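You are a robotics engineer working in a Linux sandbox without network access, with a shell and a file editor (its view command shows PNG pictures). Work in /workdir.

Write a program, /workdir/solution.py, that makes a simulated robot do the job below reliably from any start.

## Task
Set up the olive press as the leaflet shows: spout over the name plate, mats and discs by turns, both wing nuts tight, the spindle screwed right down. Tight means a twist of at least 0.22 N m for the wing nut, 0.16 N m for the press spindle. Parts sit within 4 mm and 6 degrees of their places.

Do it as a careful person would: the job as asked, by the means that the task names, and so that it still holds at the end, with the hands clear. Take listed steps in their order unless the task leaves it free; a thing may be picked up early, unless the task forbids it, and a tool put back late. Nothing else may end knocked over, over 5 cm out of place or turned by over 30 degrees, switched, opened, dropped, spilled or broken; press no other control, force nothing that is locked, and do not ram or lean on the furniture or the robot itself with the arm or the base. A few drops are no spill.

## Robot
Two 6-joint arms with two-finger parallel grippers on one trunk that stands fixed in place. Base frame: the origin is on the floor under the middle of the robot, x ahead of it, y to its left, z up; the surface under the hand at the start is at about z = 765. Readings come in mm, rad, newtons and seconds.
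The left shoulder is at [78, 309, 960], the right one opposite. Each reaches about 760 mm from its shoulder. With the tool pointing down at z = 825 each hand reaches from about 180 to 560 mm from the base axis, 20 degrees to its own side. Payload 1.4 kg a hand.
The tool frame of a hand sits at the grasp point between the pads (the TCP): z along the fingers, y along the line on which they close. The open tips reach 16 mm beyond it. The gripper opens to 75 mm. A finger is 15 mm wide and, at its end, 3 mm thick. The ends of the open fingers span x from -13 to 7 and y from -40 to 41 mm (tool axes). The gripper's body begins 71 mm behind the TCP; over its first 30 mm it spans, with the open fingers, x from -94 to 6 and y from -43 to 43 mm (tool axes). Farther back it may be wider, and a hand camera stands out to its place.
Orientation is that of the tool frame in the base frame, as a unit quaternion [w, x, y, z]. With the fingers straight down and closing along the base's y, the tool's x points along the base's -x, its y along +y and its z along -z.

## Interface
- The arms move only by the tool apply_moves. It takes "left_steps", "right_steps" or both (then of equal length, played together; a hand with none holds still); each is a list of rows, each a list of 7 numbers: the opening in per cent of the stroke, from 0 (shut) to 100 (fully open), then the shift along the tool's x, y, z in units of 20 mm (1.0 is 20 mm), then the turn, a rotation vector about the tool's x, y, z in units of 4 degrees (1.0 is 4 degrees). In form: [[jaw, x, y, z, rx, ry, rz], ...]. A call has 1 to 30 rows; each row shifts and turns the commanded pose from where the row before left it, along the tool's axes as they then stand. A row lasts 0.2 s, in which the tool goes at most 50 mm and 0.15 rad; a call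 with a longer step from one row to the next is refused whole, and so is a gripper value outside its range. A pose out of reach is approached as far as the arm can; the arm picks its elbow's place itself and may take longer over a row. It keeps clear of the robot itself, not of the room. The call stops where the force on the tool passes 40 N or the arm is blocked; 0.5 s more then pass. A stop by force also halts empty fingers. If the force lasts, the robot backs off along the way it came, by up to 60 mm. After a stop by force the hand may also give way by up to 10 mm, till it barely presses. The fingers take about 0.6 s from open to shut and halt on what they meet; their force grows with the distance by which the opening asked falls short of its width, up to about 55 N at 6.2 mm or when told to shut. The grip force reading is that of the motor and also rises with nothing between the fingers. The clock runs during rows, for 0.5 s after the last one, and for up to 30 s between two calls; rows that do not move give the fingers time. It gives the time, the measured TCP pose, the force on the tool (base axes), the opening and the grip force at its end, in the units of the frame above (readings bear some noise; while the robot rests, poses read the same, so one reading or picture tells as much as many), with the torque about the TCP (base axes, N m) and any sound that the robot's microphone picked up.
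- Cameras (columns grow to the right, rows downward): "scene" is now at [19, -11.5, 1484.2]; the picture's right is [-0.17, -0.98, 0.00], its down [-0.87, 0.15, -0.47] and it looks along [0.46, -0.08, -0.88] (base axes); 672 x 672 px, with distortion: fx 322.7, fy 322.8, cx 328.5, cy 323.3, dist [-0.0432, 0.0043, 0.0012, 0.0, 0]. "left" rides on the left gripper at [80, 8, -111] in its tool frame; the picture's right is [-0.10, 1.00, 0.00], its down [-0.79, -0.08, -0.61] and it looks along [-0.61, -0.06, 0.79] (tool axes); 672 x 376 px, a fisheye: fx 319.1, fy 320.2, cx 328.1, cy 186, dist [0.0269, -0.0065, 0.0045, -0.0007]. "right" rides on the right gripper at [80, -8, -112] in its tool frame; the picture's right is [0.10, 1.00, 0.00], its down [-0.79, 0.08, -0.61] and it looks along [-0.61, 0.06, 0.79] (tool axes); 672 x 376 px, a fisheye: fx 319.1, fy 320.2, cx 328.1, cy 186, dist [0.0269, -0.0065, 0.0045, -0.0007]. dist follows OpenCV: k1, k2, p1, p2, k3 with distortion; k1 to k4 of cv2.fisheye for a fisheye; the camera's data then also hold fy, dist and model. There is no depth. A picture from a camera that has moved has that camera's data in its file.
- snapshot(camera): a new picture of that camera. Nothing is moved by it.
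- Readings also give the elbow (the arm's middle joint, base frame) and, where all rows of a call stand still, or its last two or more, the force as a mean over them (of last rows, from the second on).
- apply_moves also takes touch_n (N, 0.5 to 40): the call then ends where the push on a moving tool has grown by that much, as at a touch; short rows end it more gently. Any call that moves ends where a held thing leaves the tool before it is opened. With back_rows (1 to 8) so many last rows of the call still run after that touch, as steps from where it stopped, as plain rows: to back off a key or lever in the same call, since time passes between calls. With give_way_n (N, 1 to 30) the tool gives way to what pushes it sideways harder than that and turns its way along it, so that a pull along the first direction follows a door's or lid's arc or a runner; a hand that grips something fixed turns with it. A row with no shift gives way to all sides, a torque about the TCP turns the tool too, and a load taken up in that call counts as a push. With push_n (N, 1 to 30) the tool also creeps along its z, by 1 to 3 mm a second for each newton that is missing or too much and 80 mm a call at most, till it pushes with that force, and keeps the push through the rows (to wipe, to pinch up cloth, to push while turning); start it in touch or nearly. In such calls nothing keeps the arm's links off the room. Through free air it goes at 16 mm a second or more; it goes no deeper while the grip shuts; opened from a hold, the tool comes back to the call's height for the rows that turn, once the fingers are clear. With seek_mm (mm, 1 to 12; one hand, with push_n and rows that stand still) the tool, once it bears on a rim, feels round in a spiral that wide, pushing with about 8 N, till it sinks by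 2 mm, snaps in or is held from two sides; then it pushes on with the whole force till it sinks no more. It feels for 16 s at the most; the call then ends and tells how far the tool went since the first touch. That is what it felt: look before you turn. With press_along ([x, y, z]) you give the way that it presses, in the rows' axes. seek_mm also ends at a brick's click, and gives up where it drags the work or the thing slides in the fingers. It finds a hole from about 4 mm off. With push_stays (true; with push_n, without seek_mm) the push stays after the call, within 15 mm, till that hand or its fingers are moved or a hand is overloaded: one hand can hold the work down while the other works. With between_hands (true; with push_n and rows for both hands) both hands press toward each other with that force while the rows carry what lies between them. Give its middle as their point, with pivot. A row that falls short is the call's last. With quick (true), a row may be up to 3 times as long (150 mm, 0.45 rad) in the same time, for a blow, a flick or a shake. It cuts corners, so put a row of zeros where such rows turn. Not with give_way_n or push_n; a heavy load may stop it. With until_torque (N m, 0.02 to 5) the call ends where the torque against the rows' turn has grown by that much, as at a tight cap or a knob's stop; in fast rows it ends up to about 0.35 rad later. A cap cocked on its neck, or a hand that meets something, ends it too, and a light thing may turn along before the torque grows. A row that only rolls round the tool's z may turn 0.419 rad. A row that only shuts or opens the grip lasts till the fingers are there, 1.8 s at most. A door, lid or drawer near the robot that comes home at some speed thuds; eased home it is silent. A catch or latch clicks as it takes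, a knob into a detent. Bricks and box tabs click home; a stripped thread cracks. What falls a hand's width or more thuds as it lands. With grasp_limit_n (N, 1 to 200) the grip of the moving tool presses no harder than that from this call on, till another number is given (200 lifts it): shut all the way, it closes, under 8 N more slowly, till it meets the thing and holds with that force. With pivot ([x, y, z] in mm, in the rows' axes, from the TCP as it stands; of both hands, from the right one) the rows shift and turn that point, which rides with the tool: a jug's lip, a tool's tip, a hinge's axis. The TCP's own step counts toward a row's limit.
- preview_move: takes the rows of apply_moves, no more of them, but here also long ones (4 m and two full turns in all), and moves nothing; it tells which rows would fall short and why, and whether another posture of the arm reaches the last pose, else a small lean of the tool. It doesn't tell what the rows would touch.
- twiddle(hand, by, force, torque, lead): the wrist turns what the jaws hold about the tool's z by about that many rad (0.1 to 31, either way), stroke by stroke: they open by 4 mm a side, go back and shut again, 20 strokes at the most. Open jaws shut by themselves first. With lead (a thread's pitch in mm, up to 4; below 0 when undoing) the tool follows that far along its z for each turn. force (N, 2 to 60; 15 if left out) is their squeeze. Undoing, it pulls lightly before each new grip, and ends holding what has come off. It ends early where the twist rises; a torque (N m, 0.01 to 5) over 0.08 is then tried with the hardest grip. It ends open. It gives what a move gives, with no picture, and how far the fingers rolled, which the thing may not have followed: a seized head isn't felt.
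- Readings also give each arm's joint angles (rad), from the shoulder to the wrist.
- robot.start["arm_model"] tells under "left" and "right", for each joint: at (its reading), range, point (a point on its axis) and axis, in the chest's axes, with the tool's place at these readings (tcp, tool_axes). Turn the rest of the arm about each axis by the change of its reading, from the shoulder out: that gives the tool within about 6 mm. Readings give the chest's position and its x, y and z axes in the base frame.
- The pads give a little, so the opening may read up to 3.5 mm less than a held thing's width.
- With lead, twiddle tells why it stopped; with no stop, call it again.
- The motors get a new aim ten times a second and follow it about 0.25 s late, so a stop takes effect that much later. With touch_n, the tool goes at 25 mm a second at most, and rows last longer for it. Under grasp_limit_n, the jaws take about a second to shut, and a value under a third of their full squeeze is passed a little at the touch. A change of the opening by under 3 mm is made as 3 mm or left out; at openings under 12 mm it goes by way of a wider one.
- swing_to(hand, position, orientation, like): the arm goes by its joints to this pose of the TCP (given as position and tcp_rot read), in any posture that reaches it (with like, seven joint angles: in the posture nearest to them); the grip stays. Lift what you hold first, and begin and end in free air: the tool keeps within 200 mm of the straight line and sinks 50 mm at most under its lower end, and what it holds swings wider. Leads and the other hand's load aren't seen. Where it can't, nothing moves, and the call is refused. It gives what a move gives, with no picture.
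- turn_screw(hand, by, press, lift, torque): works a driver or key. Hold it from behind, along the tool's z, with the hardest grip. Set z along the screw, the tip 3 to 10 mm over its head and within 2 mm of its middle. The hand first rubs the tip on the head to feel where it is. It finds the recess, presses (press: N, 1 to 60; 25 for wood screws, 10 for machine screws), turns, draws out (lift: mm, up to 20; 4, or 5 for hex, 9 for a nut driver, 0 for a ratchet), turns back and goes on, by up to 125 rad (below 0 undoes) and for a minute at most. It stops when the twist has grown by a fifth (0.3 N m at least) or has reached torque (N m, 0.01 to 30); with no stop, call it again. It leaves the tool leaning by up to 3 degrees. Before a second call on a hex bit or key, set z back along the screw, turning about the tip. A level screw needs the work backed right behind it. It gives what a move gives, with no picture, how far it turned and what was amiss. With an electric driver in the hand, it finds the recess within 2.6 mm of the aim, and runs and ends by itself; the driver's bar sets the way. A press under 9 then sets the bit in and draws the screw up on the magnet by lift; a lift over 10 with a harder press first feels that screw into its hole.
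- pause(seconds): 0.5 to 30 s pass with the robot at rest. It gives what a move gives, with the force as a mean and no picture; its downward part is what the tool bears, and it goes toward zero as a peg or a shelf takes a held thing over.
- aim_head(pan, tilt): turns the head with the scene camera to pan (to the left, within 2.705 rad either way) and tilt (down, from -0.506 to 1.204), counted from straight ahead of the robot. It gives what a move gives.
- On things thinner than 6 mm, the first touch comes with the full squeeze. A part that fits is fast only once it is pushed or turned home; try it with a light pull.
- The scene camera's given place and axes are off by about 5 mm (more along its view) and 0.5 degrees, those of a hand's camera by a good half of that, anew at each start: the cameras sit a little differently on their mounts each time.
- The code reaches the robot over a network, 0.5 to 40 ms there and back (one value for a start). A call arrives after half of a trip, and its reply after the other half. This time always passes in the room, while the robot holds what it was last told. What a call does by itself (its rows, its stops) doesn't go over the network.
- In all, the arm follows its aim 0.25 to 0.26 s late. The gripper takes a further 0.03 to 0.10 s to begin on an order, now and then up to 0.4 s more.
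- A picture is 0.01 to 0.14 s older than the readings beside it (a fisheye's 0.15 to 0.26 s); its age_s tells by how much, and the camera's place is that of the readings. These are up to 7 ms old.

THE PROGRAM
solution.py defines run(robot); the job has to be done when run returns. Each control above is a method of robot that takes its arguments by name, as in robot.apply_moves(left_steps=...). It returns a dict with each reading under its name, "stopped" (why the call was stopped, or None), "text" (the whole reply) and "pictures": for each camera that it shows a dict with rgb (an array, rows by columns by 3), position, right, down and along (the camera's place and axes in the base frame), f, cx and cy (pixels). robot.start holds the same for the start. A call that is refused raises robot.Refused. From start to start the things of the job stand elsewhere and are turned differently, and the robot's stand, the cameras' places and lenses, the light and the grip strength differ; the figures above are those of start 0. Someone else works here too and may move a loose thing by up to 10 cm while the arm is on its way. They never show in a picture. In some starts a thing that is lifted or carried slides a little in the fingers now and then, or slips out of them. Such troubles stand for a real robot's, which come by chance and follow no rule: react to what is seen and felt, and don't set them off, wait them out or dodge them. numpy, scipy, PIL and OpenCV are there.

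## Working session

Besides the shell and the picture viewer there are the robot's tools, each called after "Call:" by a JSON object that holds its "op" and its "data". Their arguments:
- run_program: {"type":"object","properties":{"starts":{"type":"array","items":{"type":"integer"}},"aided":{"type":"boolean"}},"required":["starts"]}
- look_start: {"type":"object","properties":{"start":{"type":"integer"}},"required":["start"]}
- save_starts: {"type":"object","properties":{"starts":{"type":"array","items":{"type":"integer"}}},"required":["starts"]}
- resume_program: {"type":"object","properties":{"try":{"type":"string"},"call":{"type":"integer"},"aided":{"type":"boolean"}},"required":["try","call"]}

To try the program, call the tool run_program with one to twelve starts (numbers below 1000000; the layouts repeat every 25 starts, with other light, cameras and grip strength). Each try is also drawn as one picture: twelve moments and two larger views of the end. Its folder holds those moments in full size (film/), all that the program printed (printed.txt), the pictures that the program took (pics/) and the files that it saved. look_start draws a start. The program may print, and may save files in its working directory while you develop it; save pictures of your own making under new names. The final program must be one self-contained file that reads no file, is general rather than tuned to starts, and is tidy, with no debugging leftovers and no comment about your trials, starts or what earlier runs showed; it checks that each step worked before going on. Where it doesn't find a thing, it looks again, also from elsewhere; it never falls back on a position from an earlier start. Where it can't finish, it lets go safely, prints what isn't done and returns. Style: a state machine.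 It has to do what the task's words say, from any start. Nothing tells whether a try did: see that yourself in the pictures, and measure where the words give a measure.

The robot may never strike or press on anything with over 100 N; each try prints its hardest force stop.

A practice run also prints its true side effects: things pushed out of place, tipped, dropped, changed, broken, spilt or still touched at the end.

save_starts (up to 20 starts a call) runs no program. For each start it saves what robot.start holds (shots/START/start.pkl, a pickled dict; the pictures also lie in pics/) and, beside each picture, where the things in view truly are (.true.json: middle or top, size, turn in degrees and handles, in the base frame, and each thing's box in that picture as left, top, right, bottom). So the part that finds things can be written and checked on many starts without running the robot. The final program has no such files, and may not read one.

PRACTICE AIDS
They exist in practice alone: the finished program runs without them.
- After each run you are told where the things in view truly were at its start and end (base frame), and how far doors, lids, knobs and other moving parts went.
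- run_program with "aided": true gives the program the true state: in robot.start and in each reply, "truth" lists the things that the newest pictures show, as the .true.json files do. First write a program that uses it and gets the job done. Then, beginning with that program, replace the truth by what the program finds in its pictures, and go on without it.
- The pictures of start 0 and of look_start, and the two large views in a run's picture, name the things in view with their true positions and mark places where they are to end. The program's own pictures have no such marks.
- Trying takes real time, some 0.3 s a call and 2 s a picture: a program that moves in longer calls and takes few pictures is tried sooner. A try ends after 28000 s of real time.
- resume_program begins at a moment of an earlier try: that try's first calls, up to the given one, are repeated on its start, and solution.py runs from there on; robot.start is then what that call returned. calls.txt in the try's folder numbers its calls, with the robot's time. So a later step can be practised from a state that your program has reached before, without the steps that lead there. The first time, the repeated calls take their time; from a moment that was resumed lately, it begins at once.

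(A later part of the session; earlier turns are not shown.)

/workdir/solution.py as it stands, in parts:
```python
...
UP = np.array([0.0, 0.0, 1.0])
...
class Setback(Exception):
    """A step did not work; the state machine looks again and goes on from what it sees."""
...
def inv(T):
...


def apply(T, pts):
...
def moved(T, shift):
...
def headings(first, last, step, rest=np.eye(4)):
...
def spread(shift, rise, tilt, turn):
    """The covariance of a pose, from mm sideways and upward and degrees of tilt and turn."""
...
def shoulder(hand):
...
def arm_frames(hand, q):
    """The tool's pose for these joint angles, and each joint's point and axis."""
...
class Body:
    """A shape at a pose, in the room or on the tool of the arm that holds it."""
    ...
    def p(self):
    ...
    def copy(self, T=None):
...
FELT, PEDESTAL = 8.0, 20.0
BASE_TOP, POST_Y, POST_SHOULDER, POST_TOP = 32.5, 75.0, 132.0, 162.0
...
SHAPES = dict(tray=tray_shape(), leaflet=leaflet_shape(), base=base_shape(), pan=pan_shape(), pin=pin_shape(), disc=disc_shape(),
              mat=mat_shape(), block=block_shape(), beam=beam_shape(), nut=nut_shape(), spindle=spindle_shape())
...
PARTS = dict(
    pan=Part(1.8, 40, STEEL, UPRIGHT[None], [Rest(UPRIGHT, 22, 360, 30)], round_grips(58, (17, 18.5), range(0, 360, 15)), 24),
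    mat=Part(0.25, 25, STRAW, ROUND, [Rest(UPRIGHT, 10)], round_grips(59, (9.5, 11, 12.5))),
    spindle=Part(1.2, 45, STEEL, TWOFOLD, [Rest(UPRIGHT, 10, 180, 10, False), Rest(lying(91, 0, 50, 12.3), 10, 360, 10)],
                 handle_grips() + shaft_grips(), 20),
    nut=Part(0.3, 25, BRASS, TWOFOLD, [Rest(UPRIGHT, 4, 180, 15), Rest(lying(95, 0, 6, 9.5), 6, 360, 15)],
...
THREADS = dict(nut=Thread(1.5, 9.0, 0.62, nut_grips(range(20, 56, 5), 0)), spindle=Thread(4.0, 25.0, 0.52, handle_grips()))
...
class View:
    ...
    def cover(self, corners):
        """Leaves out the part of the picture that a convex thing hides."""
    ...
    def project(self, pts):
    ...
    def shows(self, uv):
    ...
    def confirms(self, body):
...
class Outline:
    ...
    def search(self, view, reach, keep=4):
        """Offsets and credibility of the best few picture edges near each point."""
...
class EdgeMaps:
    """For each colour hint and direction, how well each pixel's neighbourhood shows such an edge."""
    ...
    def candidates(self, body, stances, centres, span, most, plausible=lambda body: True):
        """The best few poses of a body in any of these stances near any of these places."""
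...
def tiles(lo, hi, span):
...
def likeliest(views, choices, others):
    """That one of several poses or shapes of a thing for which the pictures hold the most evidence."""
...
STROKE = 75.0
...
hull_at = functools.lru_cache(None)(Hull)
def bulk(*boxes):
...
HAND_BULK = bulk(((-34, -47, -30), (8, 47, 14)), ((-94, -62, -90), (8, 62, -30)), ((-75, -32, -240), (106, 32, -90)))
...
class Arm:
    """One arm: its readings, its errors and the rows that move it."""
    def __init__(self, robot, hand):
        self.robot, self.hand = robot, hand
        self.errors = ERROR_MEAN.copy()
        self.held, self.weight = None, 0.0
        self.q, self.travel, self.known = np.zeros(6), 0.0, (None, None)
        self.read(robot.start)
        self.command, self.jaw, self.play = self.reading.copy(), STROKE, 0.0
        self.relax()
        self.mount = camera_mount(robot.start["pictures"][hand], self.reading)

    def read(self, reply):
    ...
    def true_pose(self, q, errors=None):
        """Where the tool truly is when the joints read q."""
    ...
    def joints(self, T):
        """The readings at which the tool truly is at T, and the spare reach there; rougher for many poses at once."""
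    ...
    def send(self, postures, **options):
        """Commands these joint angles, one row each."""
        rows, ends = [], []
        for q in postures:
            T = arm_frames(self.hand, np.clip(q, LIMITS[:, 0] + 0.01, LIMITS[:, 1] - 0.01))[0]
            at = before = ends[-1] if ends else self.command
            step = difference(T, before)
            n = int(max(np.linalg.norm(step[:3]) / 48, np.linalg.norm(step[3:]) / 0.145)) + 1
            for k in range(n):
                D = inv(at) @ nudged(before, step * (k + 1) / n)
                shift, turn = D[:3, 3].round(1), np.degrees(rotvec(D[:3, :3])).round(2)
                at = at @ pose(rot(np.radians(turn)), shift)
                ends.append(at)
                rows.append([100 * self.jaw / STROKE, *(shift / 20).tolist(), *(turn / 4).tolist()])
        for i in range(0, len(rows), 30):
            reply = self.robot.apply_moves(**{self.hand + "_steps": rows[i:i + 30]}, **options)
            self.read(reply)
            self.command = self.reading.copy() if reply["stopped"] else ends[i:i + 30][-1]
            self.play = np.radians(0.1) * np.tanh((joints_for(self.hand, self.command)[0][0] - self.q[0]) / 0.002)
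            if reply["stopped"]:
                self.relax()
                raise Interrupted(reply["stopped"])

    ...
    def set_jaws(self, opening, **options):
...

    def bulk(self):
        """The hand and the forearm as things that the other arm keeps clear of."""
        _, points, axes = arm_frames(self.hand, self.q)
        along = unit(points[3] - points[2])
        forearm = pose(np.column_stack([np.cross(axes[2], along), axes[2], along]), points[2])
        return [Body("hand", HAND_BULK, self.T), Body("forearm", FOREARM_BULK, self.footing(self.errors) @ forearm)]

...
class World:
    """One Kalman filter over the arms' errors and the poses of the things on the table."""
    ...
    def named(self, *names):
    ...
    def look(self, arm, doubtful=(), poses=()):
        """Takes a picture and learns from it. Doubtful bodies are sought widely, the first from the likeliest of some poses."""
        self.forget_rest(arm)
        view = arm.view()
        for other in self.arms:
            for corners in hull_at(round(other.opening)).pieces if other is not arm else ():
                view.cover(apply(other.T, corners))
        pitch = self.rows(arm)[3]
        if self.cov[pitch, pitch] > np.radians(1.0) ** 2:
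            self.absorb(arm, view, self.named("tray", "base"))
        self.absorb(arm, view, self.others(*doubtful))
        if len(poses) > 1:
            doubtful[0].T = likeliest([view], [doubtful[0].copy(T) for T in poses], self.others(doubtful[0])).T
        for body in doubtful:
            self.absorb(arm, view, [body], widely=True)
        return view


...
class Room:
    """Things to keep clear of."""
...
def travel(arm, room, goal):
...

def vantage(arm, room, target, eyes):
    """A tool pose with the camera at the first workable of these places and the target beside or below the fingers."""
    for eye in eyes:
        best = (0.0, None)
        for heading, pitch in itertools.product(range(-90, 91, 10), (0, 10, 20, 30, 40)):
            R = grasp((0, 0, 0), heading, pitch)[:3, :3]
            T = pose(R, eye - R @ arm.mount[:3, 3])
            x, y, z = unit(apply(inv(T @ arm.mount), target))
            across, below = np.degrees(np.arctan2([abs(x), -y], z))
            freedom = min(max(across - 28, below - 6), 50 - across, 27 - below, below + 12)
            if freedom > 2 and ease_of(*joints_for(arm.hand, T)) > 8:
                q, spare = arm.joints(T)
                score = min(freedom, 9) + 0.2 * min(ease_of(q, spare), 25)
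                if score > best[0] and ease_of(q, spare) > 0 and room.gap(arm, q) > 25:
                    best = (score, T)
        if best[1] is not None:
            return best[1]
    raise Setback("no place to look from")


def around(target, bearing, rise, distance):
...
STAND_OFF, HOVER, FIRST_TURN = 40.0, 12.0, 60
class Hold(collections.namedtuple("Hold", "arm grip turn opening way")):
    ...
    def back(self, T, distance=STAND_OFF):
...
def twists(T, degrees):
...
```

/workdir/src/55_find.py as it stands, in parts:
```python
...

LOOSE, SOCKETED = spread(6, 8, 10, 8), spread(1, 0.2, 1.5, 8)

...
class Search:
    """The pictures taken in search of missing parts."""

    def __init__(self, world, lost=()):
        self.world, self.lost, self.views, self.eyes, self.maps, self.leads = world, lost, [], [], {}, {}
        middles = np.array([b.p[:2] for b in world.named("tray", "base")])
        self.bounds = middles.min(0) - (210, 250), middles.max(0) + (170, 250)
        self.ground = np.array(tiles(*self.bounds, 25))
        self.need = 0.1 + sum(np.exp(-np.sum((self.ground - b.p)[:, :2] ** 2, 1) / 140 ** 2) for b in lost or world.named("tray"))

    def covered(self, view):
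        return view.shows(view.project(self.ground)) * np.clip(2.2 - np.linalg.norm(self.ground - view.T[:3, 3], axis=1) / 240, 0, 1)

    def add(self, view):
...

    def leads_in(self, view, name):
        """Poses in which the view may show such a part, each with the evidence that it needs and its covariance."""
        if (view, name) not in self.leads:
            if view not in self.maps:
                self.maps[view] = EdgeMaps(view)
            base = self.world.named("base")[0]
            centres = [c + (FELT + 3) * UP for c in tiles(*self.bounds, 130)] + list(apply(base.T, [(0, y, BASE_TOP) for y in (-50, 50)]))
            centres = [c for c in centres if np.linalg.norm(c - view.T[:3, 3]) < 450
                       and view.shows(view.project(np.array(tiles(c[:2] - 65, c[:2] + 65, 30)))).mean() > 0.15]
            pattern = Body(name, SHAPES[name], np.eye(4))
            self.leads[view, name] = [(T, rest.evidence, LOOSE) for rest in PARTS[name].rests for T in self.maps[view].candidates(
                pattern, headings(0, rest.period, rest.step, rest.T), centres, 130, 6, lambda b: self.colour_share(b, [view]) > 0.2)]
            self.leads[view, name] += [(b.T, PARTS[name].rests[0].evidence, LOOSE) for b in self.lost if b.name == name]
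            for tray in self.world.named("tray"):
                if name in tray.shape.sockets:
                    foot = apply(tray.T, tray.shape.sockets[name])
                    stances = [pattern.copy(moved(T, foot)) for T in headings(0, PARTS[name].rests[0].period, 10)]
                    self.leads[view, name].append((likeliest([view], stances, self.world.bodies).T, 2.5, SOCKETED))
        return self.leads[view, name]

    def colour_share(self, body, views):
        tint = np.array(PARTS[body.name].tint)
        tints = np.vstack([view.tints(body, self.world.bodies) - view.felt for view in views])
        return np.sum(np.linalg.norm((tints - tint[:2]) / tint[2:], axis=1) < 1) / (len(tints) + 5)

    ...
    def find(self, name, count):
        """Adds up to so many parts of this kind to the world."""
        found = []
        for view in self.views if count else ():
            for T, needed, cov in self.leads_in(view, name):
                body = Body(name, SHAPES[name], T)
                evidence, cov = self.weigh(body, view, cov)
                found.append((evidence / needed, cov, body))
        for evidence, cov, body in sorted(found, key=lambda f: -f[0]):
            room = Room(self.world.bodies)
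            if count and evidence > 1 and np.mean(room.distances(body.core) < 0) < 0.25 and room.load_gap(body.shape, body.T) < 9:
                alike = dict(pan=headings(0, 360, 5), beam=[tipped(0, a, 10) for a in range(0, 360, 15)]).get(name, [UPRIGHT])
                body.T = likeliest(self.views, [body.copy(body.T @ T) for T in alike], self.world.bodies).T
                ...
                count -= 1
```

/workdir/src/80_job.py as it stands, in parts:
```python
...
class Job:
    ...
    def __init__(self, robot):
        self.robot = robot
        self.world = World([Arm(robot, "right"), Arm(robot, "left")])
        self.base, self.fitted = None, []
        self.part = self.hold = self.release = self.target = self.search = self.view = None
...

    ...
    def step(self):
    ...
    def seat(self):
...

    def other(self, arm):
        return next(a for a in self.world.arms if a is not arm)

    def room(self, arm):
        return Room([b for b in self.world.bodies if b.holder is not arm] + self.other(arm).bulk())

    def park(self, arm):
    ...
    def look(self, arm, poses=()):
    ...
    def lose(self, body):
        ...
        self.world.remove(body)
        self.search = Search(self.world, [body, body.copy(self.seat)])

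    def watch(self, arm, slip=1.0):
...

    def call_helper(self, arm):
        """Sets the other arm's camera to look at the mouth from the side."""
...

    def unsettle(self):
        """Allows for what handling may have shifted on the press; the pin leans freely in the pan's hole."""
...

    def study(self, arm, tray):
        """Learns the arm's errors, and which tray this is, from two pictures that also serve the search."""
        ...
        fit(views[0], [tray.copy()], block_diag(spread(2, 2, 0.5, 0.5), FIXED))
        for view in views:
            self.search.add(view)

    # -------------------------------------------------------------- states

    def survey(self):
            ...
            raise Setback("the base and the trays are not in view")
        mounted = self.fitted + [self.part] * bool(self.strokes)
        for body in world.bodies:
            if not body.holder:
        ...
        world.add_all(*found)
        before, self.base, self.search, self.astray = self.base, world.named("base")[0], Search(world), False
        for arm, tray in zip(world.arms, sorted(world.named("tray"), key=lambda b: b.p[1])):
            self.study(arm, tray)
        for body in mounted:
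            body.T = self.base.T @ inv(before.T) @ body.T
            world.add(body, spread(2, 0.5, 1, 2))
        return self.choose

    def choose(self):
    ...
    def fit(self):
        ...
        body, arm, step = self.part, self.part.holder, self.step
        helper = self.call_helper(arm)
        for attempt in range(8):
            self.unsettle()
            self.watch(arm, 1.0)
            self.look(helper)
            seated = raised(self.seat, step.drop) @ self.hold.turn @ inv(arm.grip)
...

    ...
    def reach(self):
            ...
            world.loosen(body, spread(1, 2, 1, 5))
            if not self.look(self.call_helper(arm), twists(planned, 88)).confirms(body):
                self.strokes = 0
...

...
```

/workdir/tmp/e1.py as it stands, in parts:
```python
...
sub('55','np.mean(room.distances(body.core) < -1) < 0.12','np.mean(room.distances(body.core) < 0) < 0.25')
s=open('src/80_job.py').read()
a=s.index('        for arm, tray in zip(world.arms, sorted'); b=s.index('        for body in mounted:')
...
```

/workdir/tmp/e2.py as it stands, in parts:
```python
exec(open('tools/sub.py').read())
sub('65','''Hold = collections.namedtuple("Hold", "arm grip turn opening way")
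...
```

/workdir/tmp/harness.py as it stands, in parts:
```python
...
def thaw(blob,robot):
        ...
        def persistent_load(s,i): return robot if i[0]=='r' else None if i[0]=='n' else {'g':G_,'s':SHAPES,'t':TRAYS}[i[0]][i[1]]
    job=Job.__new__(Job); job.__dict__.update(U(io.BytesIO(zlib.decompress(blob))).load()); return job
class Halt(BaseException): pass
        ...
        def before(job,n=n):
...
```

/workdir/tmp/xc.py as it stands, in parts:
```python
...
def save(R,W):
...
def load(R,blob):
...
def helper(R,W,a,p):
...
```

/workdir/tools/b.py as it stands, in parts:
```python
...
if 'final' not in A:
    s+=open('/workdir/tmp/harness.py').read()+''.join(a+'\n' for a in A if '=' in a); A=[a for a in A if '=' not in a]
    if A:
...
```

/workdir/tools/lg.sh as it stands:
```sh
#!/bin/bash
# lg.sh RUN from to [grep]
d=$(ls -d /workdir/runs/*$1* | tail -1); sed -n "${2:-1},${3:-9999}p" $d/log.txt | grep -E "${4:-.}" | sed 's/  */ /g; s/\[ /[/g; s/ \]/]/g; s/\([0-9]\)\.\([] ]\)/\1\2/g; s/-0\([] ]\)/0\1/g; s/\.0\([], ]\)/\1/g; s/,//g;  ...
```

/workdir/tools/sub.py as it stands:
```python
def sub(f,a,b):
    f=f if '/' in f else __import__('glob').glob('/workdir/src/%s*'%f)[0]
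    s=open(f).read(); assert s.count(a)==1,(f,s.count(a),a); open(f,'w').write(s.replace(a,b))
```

```bash
cd /workdir; W=130 tools/lg.sh 023 1 50; W=130 tools/lg.sh 023 50 999 '^[A-Z]|STOP|SOUND' | head -30;  W=130 tools/lg.sh 023 | tail -12
```

```text
580 0s PICK nut right w19 o35 p24 h29
 [0]r nut 0.59/45 d0.9/1.6 [413.5 -401.1 772.3] y54 t0.7 T [419 -397] z773 y-126 t0
 closed 18.8 miss [-0.6 -0.9 -1.1]
 [1]r nut 0.50/41 d0.9/0.5 [415 -403.9 794.6] y54 t1.2 T [421 -400] z795 y-126 t0
591 16s CARRY nut 
592 20s FIT nut right w20 o36 p25 h48
 [2]r nut 0.48/42 d1.4/1.1 [507.8 -142.8 936.1] y69 t0.3 T [513 -138] z936 y-110 t0
 [3]l nut 0.26/14 d0.1/0 [507.9 -142.9 936.1] y69 t0.3 T [513 -138] z936 y-110 t0
 settle 4 lower True mouth [0 0 1] from [0 -1.3 -0.7] to [-0.7 -0.1 -0.4]
 wind r 60 tz 0.05 open 18.8
 thread True [506.6 -140.2 925.4] y10 t0.3
608 129s INSPECT nut 
 [4]l nut 0.07/37 d0.0/0 [506.6 -140.2 925.4] y10 t0.3 T [511 -135] z925 y-168 t0 LOW base 0.18/56tray 0.04/164leaflet 0.05/36spin
Setback with the nut: the base or a tray is not where it was.
609 131s RECOVER nut 
609 131s SURVEY nut 
 [6]r base 0.55/137 tray 0.76/95 tray 0.70/135 LOW leaflet 0.22/25
 [7]r base 0.51/179 tray 0.65/76 tray 0.85/140 LOW leaflet 0.16/27
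 [8]l base 0.62/87 tray 0.78/143 tray 0.54/102 
 [9]l base 0.50/117 tray 0.82/134 tray 0.39/92 
622 156s LOCATE nut 
 [10]r base 0.76/157 tray 0.77/132 tray 0.65/141 
626 177s LOCATE nut 
 found spindle [525.3 -254.3 772.9] y99 t1.5
 [11]r base 0.74/113 tray 0.75/176 tray 0.72/137 
628 188s LOCATE nut 
 [12]l base 0.66/109 tray 0.79/140 tray 0.00/0 
631 196s LOCATE nut 
 [13]r base 0.63/81 tray 0.00/0 tray 0.70/143 
634 204s LOCATE nut 
 [14]l base 0.71/123 tray 0.79/203 tray 0.00/0 
637 212s LOCATE nut 
 [15]r base 0.70/75 tray 0.74/141 tray 0.76/204 
640 220s LOCATE nut 
 [16]l base 0.67/39 tray 0.85/106 tray 0.00/0 
643 228s LOCATE nut 
 [17]r base 0.62/88 tray 0.57/94 tray 0.79/164 
646 235s LOCATE nut 
Setback with the nut: it is nowhere to be seen.
646 236s RECOVER nut 
646 236s SURVEY nut 
 [19]r base 0.65/89 tray 0.77/95 tray 0.75/137 
 [20]r base 0.49/126 tray 0.65/77 tray 0.79/138 LOW leaflet 0.20/36
 [21]l base 0.63/84 tray 0.78/144 tray 0.55/102 
 [22]l base 0.49/117 tray 0.82/137 tray 0.40/92 
658 256s LOCATE nut 
 found spindle [525.6 -255.5 773] y100 t1.5
 [23]r base 0.74/203 tray 0.81/123 tray 0.71/112 
661 275s LOCATE nut 
 [24]r base 0.71/120 tray 0.75/156 tray 0.77/159 
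Setback with the nut: it is nowhere to be seen.
Setback with the nut: it is nowhere to be seen.
Setback with the nut: it is nowhere to be seen.
Setback with the nut: it is nowhere to be seen.
Setback with the nut: it is nowhere to be seen.
Setback with the nut: it is nowhere to be seen.
Setback with the nut: it is nowhere to be seen.
Setback with the nut: it is nowhere to be seen.
Setback with the nut: it is nowhere to be seen.
Setback with the nut: it is nowhere to be seen.
Setback with the nut: it is nowhere to be seen.
Setback with the nut: it is nowhere to be seen.
Not done: nut spindle.
1054 1162s LOCATE nut 
 [170]l base 0.74/71 tray 0.81/123 tray 0.00/0 
1057 1169s LOCATE nut 
 [171]r base 0.71/74 tray 0.74/141 tray 0.76/205 
1060 1176s LOCATE nut 
 [172]l base 0.73/33 tray 0.78/194 tray 0.37/46 
1063 1182s LOCATE nut 
 [173]r base 0.60/87 tray 0.58/94 tray 0.79/164 
1066 1187s LOCATE nut 
Setback with the nut: it is nowhere to be seen.
1066 1188s FINISH nut 
Not done: nut spindle.
```

```bash
cd /workdir && python tools/lk.py 023 3,4 2 0.8; sed -n 10,26p runs/023*/trace.txt | cut -c1-150
```

```text
592 r travel<go<carry rows14  pos[511.3, -142.8, 952.5] open 18.8 grip 21 F[-1.4, -0.4, -1.4] tz 0.01
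593 l set_jaws<call_helper<fit rows1  pos[253.2, 467.9, 991.7] open 75.0 grip 0 F[-0.1, 0.3, -0.7] tz 0.01
594 l travel<call_helper<fit rows25  pos[353.8, -77.3, 963.1] open 75.0 grip 0 F[-1.3, 0.3, -1.4] tz -0.05
597 r line<fit rows1  pos[511.1, -142.3, 948.6] open 18.8 grip 21 F[-4.6, -1.7, -0.9] tz 0.05
598 r line<settle rows10  pos[510.1, -140.6, 942.6] open 18.8 grip 22 F[-1.6, -0.1, -1.9] tz 0.00
599 r line<settle rows10  pos[510.1, -141.0, 942.5] open 18.8 grip 22 F[0.5, 0.5, -0.3] tz -0.05
600 r line<settle rows10  pos[510.0, -140.7, 942.7] open 18.8 grip 21 F[1.7, -0.2, -0.1] tz 0.00
601 r line<settle rows10  pos[510.2, -141.3, 942.2] open 18.8 grip 20 F[1.2, 0.8, -1.2] tz -0.01
602 r line<lower_into rows9  pos[510.0, -141.2, 941.9] open 18.8 grip 21 F[3.6, 0.6, 2.8] tz 0.03
603 r line<lower_into rows8  pos[509.8, -140.8, 942.0] open 18.8 grip 20 F[-1.0, 0.3, -0.2] tz -0.01
604 r wind<start_thread rows19  pos[509.4, -140.4, 939.6] open 18.8 grip 21 F[-3.0, 0.4, 1.2] tz 0.05
605 r line<start_thread rows9  pos[509.7, -140.7, 940.6] open 18.8 grip 21 F[1.3, -0.1, 0.3] tz 0.00
606 r line<start_thread rows1  pos[509.9, -141.1, 940.2] open 18.8 grip 21 F[1.7, 0.9, 4.3] tz -0.02
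607 r let_go<fit rows4  pos[509.8, -141.6, 938.4] open 36.7 grip 0 F[-0.8, -0.4, 0.5] tz 0.04
608 r let_go<fit rows8  pos[512.4, -148.0, 960.8] open 36.7 grip 0 F[-5.2, -3.4, -6.3] tz 0.19
610 r travel<park<survey rows17  pos[267.1, -457.3, 988.6] open 36.7 grip 0 F[0.7, -0.2, -1.2] tz -0.02
611 l travel<park<survey rows25  pos[255.1, 468.1, 992.2] open 75.0 grip 0 F[1.2, 0.9, 0.1] tz 0.00
```

View /workdir/tmp/m.png

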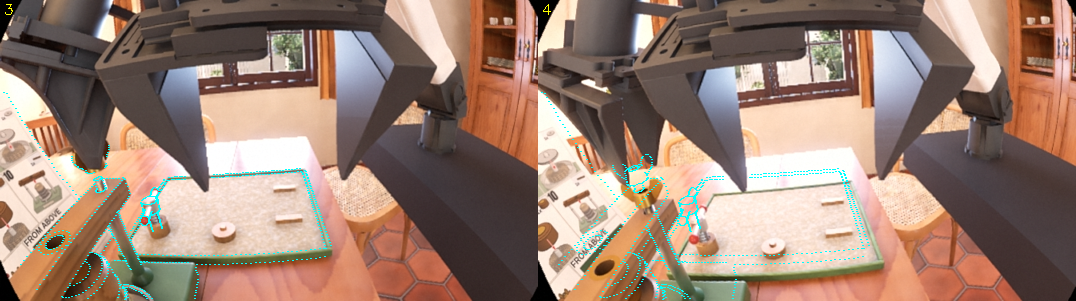

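```bash
cd /workdir && cat > tmp/e3.py <<'EOF'
exec(open('tools/sub.py').read())
sub('40','''        self.robot, self.hand = robot, hand
''','''        self.robot, self.hand, self.other = robot, hand, None
''')
sub('40','''            self.read(reply)
            self.command =''','''            self.read(reply)
            self.other.read(reply)
            self.command =''')
sub('40','''    def bulk(self):
        """The hand and the forearm as things that the other arm keeps clear of."""
        _, points, axes = arm_frames(self.hand, self.q)''','''    def bulk(self, q):
        """The hand and the forearm at these joint angles, as things that the other arm keeps clear of."""
        _, points, axes = arm_frames(self.hand, q)''')
sub('40','Body("hand", HAND_BULK, self.T)','Body("hand", HAND_BULK, self.true_pose(q))')
sub('50','''        for other in self.arms:
            for corners in hull_at(round(other.opening)).pieces if other is not arm else ():
                view.cover(apply(other.T, corners))
''','''        for corners in hull_at(round(arm.other.opening)).pieces:
            view.cover(apply(arm.other.T, corners))
''')
s=open('src/80_job.py').read()
s=s.replace('''    def other(self, arm):
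        return next(a for a in self.world.arms if a is not arm)

    def room(self, arm):
        return Room([b for b in self.world.bodies if b.holder is not arm] + self.other(arm).bulk())
''','''    def room(self, arm, reserved=()):
        """What the arm keeps clear of, with the other arm as it stands and at the tool poses reserved for it."""
        postures = [arm.other.q] + [arm.other.joints(T)[0] for T in reserved]
        return Room([b for b in self.world.bodies if b.holder is not arm] + [b for q in postures for b in arm.other.bulk(q)])
''').replace('self.other(arm)','arm.other')
s=s.replace('''        self.robot = robot
        self.world = World([Arm(robot, "right"), Arm(robot, "left")])
''','''        right, left = Arm(robot, "right"), Arm(robot, "left")
        right.other, left.other = left, right
        self.robot, self.world = robot, World([right, left])
''')
a=s.index('    def call_helper'); b=s.index('    def unsettle')
s=s[:a]+'''    def call_helper(self, helper, reserved=()):
        """Sets the idle arm's camera to look at the mouth from the side, if there is room for it."""
        target, side, room = self.seat[:3, 3] + self.mouth, np.sign(shoulder(helper.hand)[1]), self.room(helper, reserved)
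        eyes = [around(target, side * bearing, rise, distance)
                for distance in (250, 300, 350) for bearing in (115, 130, 145, 100) for rise in (20, 30, 42)]
        helper.set_jaws(STROKE)
        for T in itertools.islice(vantages(helper, room, target, eyes), 1):
            travel(helper, self.room(helper), T)

'''+s[b:]
s=s.replace('''        helper = self.call_helper(arm)
''','''        ends = [self.target @ turn @ inv(arm.grip) for turn in headings(-FIRST_TURN * (body.name in THREADS), 1, 30)]
        self.call_helper(arm.other, ends + [self.hold.back(T) for T in ends])
''').replace('self.look(helper)','self.look(arm.other)')
s=s.replace('''            if not self.look(self.call_helper(arm), twists(planned, 88)).confirms(body):''','''            self.call_helper(arm.other)
            if not self.look(arm.other, twists(planned, 88)).confirms(body):''')
s=s.replace('''        self.search = Search(self.world, [body, body.copy(self.seat)])
''','''        self.seek([body])

    def seek(self, lost=()):
        self.search = Search(self.world, lost, {self.step.name: [self.seat[:3, 3] + share * self.mouth for share in (0, 1)]})
''')
s=s.replace('''        for view in views:
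            self.search.add(view)

    # -----''','''        return views

    # -----''')
s=s.replace('''        before, self.base, self.search, self.astray = self.base, world.named("base")[0], Search(world), False
        for arm, tray in zip(world.arms, sorted(world.named("tray"), key=lambda b: b.p[1])):
            self.study(arm, tray)
        for body in mounted:
            body.T = self.base.T @ inv(before.T) @ body.T
            world.add(body, spread(2, 0.5, 1, 2))
        return self.choose
''','''        trays = sorted(world.named("tray"), key=lambda b: b.p[1])
        views = [view for arm, tray in zip(world.arms, trays) for view in self.study(arm, tray)]
        before, self.base, self.astray = self.base, world.named("base")[0], False
        for body in self.fitted + [self.part] * bool(self.strokes):
            body.T = self.base.T @ inv(before.T) @ body.T
            world.add(body, spread(2, 0.5, 1, 2))
        self.seek()
        for view in views:
            self.search.add(view)
        return self.choose
''').replace('''        mounted = self.fitted + [self.part] * bool(self.strokes)
''','')
open('src/80_job.py','w').write(s)
sub('60','''def vantage(arm, room, target, eyes):
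    """A tool pose with the camera at the first workable of these places and the target beside or below the fingers."""''','''def vantages(arm, room, target, eyes):
    """Tool poses with the camera at the workable ones of these places and the target beside or below the fingers."""''')
sub('60','''            return best[1]
    raise Setback("no place to look from")
''','''            yield best[1]
''')
sub('55','''    """The pictures taken in search of missing parts."""

    def __init__(self, world, lost=()):
        self.world, self.lost, self.views, self.eyes, self.maps, self.leads = world, lost, [], [], {}, {}
''','''    """The pictures taken in search of missing parts; these may be as they were lost, or on perches on the press."""

    def __init__(self, world, lost, perches):
        self.world, self.lost, self.perches = world, lost, perches
        self.views, self.eyes, self.maps, self.leads = [], [], {}, {}
''')
s=open('src/55_find.py').read()
a=s.index('    def leads_in'); b=s.index('    def colour_share')
s=s[:a]+'''    def leads_in(self, view, name):
        """Poses in which the view may show such a part, each with the evidence that it needs and its covariance."""
        if view not in self.maps:
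            self.maps[view] = EdgeMaps(view)
        base, pattern, upright = self.world.named("base")[0], Body(name, SHAPES[name], np.eye(4)), PARTS[name].rests[0]
        centres = [c + (FELT + 3) * UP for c in tiles(*self.bounds, 130)] + list(apply(base.T, [(0, y, BASE_TOP) for y in (-50, 50)]))
        centres = [c for c in centres if np.linalg.norm(c - view.T[:3, 3]) < 450
                   and view.shows(view.project(np.array(tiles(c[:2] - 65, c[:2] + 65, 30)))).mean() > 0.15]
        for rest in PARTS[name].rests:
            stances = headings(0, rest.period, rest.step, rest.T)
            for T in self.maps[view].candidates(pattern, stances, centres, 130, 6, lambda b: self.colour_share(b, [view]) > 0.2):
                yield T, rest.evidence, LOOSE
        yield from ((b.T, upright.evidence, LOOSE) for b in self.lost if b.name == name)
        stands = [(apply(b.T, b.shape.sockets[name]), 2.5, SOCKETED) for b in self.world.named("tray") if name in b.shape.sockets]
        for foot, evidence, cov in stands + [(foot, upright.evidence, PERCHED) for foot in self.perches.get(name, ())]:
            stances = [pattern.copy(moved(T, foot)) for T in headings(0, upright.period, 10)]
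            yield likeliest([view], stances, self.world.bodies).T, evidence, cov

'''+s[b:]
s=s.replace('''            for T, needed, cov in self.leads_in(view, name):
''','''            if (view, name) not in self.leads:
                self.leads[view, name] = list(self.leads_in(view, name))
            for T, needed, cov in self.leads[view, name]:
''').replace('LOOSE, SOCKETED = spread(6, 8, 10, 8), spread(1, 0.2, 1.5, 8)','LOOSE, PERCHED, SOCKETED = spread(6, 8, 10, 8), spread(3, 5, 6, 8), spread(1, 0.2, 1.5, 8)')
open('src/55_find.py','w').write(s)
h=open('tmp/harness.py').read()
h=h.replace("load()); return job","load()); a,b=job.world.arms; a.other,b.other=b,a; return job")
open('tmp/harness.py','w').write(h)
EOF
python tmp/e3.py && python tools/b.py 021 580 && python -m pyflakes solution.py 2>/dev/null | head
```

```text
/workdir/runs/021_start10/ (580, 'choose')
```

Call:
{"op": "resume_program", "data": {"try": "021_start10", "call": 580, "aided": true}}

```text
start 10: the program ran to its end; ended at 2877 s after 580 calls; force stops 0; side effects: none; picture: runs/024_start10/film.png
truly, at the start (base frame, mm): olive press base middle [511.0, -60.0, 846.0], turned -90.0 degrees; oil pan middle [336.0, 235.0, 783.0], turned -24.0 degrees; centre pin middle [327.0, 129.0, 809.0], turned -94.0 degrees; steel disc middle [517.0, 122.0, 787.0], turned -94.0 degrees; filled olive mat middle [417.0, 128.0, 791.0], turned -94.0 degrees; steel disc middle [434.0, 227.0, 787.0], turned -94.0 degrees; filled olive mat middle [529.0, 221.0, 791.0], turned -94.0 degrees; filled olive mat middle [426.0, -238.0, 791.0], turned -91.0 degrees; cross beam middle [340.0, -330.0, 791.0], turned -81.0 degrees; pressing block middle [529.0, -357.0, 786.0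], turned -91.0 degrees; wing nut middle [415.0, -316.0, 784.0], turned -21.0 degrees; wing nut middle [419.0, -397.0, 784.0], turned -126.0 degrees; press spindle middle [531.0, -250.0, 803.0], turned -81.0 degrees; press part tray middle [430.0, -308.0, 780.0], turned -91.0 degrees; press part tray middle [427.0, 193.0, 778.0], turned -94.0 degrees; wire napkin holder middle [630.0, 545.0, 811.0], turned 166.0 degrees
truly, at the end (base frame, mm): olive press base middle [511.0, -60.0, 846.0], turned -90.0 degrees; oil pan middle [497.0, -61.0, 807.0], turned -89.0 degrees; steel disc middle [512.0, -60.0, 844.0], turned -127.0 degrees; filled olive mat middle [512.0, -61.0, 835.0], turned -64.0 degrees; steel disc middle [512.0, -60.0, 826.0], turned -134.0 degrees; filled olive mat middle [513.0, -61.0, 853.0], turned -164.0 degrees; filled olive mat middle [512.0, -60.0, 817.0], turned -92.0 degrees; cross beam middle [511.0, -59.0, 907.0], turned 90.0 degrees; pressing block middle [511.0, -60.0, 873.0], turned -41.0 degrees; wing nut middle [512.0, 15.0, 928.0], turned 18.0 degrees; wing nut middle [511.0, -135.0, 928.0], turned -127.0 degrees; press spindle middle [511.0, -59.0, 918.0], turned -110.0 degrees; press part tray middle [430.0, -308.0, 780.0], turned -91.0 degrees; press part tray middle [427.0, 193.0, 778.0], turned -94.0 degrees; wire napkin holder middle [630.0, 545.0, 811.0], turned 166.0 degrees; white napkin middle [630.0, 545.0, 778.0], its own corners [[723.0, 600.0, 777.0], [717.0, 602.0, 778.0], [718.0, 597.0, 779.0], [718.0, 595.0, 780.0]], 27% lying open
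```

```bash
cd /workdir; W=110 tools/lg.sh 024 1 999 '^[A-Z]|STOP|SOUND' | head -30; n=$(grep -n "PICK spindle" runs/024*/log.txt | head -1 | cut -d: -f1); W=110 tools/lg.sh 024 $((n-12)) $((n+30));  W=110 tools/lg.sh 024 | tail -26
```

```text
 STOP 880 stopped in row 12 (right hand): the torque grew by the amount asked; the commanded pose is now the m
 STOP 891 stopped in row 3 (right hand): the torque grew by the amount asked; the commanded pose is now the me
 STOP 1142 stopped in row 15 (right hand): the torque grew by the amount asked; the commanded pose is now the 
 STOP 1152 stopped in row 2 (right hand): the torque grew by the amount asked; the commanded pose is now the m
The press is set up.
 wind r 110 tz 0.10 open 18.8
 [29]r nut 0.44/66 d0.1/0.2 [506.3 -139.4 916.7] y-69 t0.1 T [511 -135] z917 y-68 t0
873 1264s SCREW nut right w41 o57 p39 h20
 closed 40.3 miss [0.2 -1 -2.4]
 STOP 880 stopped in row 12 (right hand): the torque grew by the amount asked; the commanded pose is now the m
 [30]r nut 0.36/57 d0.3/2.7 [506.4 -139.4 916.2] y64 t0.1 T [511 -135] z917 y-115 t0 LOW leaflet 0.13/73
886 1300s SCREW nut right w19 o35 p55 h85
 closed 18.8 miss [0 -0.4 1]
 STOP 891 stopped in row 3 (right hand): the torque grew by the amount asked; the commanded pose is now the me
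 wind r 6 tz 0.15 open 18.3
 wind r 6 tz 0.28 open 18.6
 wind r 6 tz 0.62 open 19.0
897 1335s PICK spindle right w24 o40 p36 h80
 [31]r spindle 0.52/97 d0.6/0.6 [528.4 -254.6 771.5] y99 t2.7 T [531 -250] z773 y-81 t0
 closed 22.8 miss [-0.8 0 0.1]
 [32]r spindle 0.52/80 d1.2/1.4 [526.3 -251.6 804.1] y98 t1.8 T [530 -250] z806 y-81 t1
906 1349s CARRY spindle 
907 1359s FIT spindle right w24 o40 p35 h55
 [33]r spindle 0.48/81 d1.1/0.5 [506.6 -65.6 929.4] y69 t0.5 T [510 -62] z930 y-110 t1 LOW leaflet 0.08/36
 [34]l spindle 0.65/44 d0.9/0.1 [506 -66.2 929.4] y70 t0.5 T [510 -62] z930 y-110 t1
 settle 4 lower True mouth [0.1 0.9 5] from [0.1 0.1 5.8] to [0.3 0.7 -1.2]
 wind r 60 tz 0.08 open 22.7
 thread True [506 -62 909.3] y10 t0.5
922 1438s INSPECT spindle 
 [35]l spindle 0.61/62 d1.2/1 [507.2 -61.7 909.2] y9 t0.6 T [511 -59] z911 y-170 t0
 [36]r spindle 0.42/97 d2.1/0.9 [508.3 -63.5 909.3] y10 t0.9 T [511 -59] z911 y-170 t0
 [37]l spindle 0.38/93 d0.9/0.5 [507.5 -64 909.7] y9 t0.2 T [511 -59] z911 y-170 t0 LOW leaflet 0.17/96
928 1448s SCREW spindle left w24 o40 p55 h11
 closed 23.5 miss [0.6 0.1 -3.4]
 wind l 99 tz 0.08 open 23.5
 [38]r spindle 0.50/98 d0.4/1 [507.6 -64.3 908.4] y91 t0.1 T [511 -59] z910 y91 t0 LOW leaflet 0.22/74
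941 1492s SCREW spindle right w24 o40 p45 h75
 closed 23 miss [-0.2 0.9 0.4]
 wind r 111 tz 0.07 open 23.0
 [39]l spindle 0.38/98 d0.8/0.2 [508 -64.3 906.5] y-20 t0.2 T [511 -59] z908 y-18 t0 LOW leaflet 0.11/88
952 1544s SCREW spindle left w24 o40 p55 h-3
 closed 23 miss [1.7 1.9 -0.6]
 wind l 90 tz 0.09 open 23.0
 [40]r spindle 0.43/91 d0.6/1.1 [507.8 -64.2 905.3] y71 t0 T [511 -59] z907 y-109 t0 LOW leaflet 0.03/68
964 1590s SCREW spindle right w24 o40 p55 h70
 closed 23.5 miss [-0.1 0.5 -0.3]
 wind r 111 tz 0.07 open 23.5
 [41]r spindle 0.52/100 d0.9/0.5 [508 -63.9 903.9] y-40 t0.1 T [511 -59] z906 y142 t0
 closed 10.4 miss [1.5 -0.8 1.6]
 wind r 70 tz 0.01 open 10.4
 [52]r spindle 0.45/94 d0.5/0.6 [508.1 -64.4 890.4] y61 t0.4 T [511 -59] z892 y-119 t0 LOW leaflet 0.19/71
1102 2113s SCREW spindle right w24 o40 p50 h76
 closed 23 miss [-2 1.2 0.2]
 wind r 111 tz 0.06 open 23.0
 [53]r spindle 0.61/81 d0.5/0.3 [508.2 -64.4 888.9] y130 t0.1 T [511 -59] z891 y131 t0
1115 2157s SCREW spindle right w10 o26 p30 h41
 closed 11.3 miss [1.2 0 1.6]
 wind r 70 tz 0.03 open 10.6
 [54]r spindle 0.45/95 d0.6/0.6 [508.1 -64.3 887.9] y61 t0.5 T [511 -59] z890 y61 t0 LOW leaflet 0.19/71
1125 2191s SCREW spindle right w24 o40 p50 h76
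 closed 23 miss [-1.6 1 1.1]
 wind r 111 tz 0.07 open 23.0
 [55]r spindle 0.61/80 d0.5/0.1 [508.1 -64.4 886.6] y131 t0.1 T [511 -59] z888 y-48 t0
1136 2230s SCREW spindle right w10 o26 p30 h41
 closed 11.1 miss [0.5 0.3 1]
 STOP 1142 stopped in row 15 (right hand): the torque grew by the amount asked; the commanded pose is now the 
 [56]r spindle 0.42/92 d0.7/1.9 [507.9 -64.4 885.4] y70 t0.3 T [511 -59] z887 y-110 t0 LOW leaflet 0.18/66
1147 2270s SCREW spindle right w24 o40 p50 h83
 closed 23 miss [0.7 -0.1 -1.1]
 STOP 1152 stopped in row 2 (right hand): the torque grew by the amount asked; the commanded pose is now the m
 wind r 6 tz 0.45 open 22.8
 wind r 2 tz 0.56 open 23.0
1157 2303s FINISH 
The press is set up.
```

```bash
cd /workdir && python -c "
from PIL import Image
i=Image.open('runs/024_start10/film.png'); print(i.size); w,h=i.size
i.crop((0,int(h*0.55),w,h)).resize((int(w*0.6),int(h*0.45*0.6))).save('tmp/m.png')"; python tools/b.py; ls runs/024*/ ; du -sh runs; df -h /workdir | tail -1
```

```text
(1280, 1000)
calls.txt
film
film.png
log.pkl
log.txt
pics
printed.txt
solution.py
states.pkl
trace.txt
1.3G	runs
/dev/vda        252G  2.9G   79G   4% /
```

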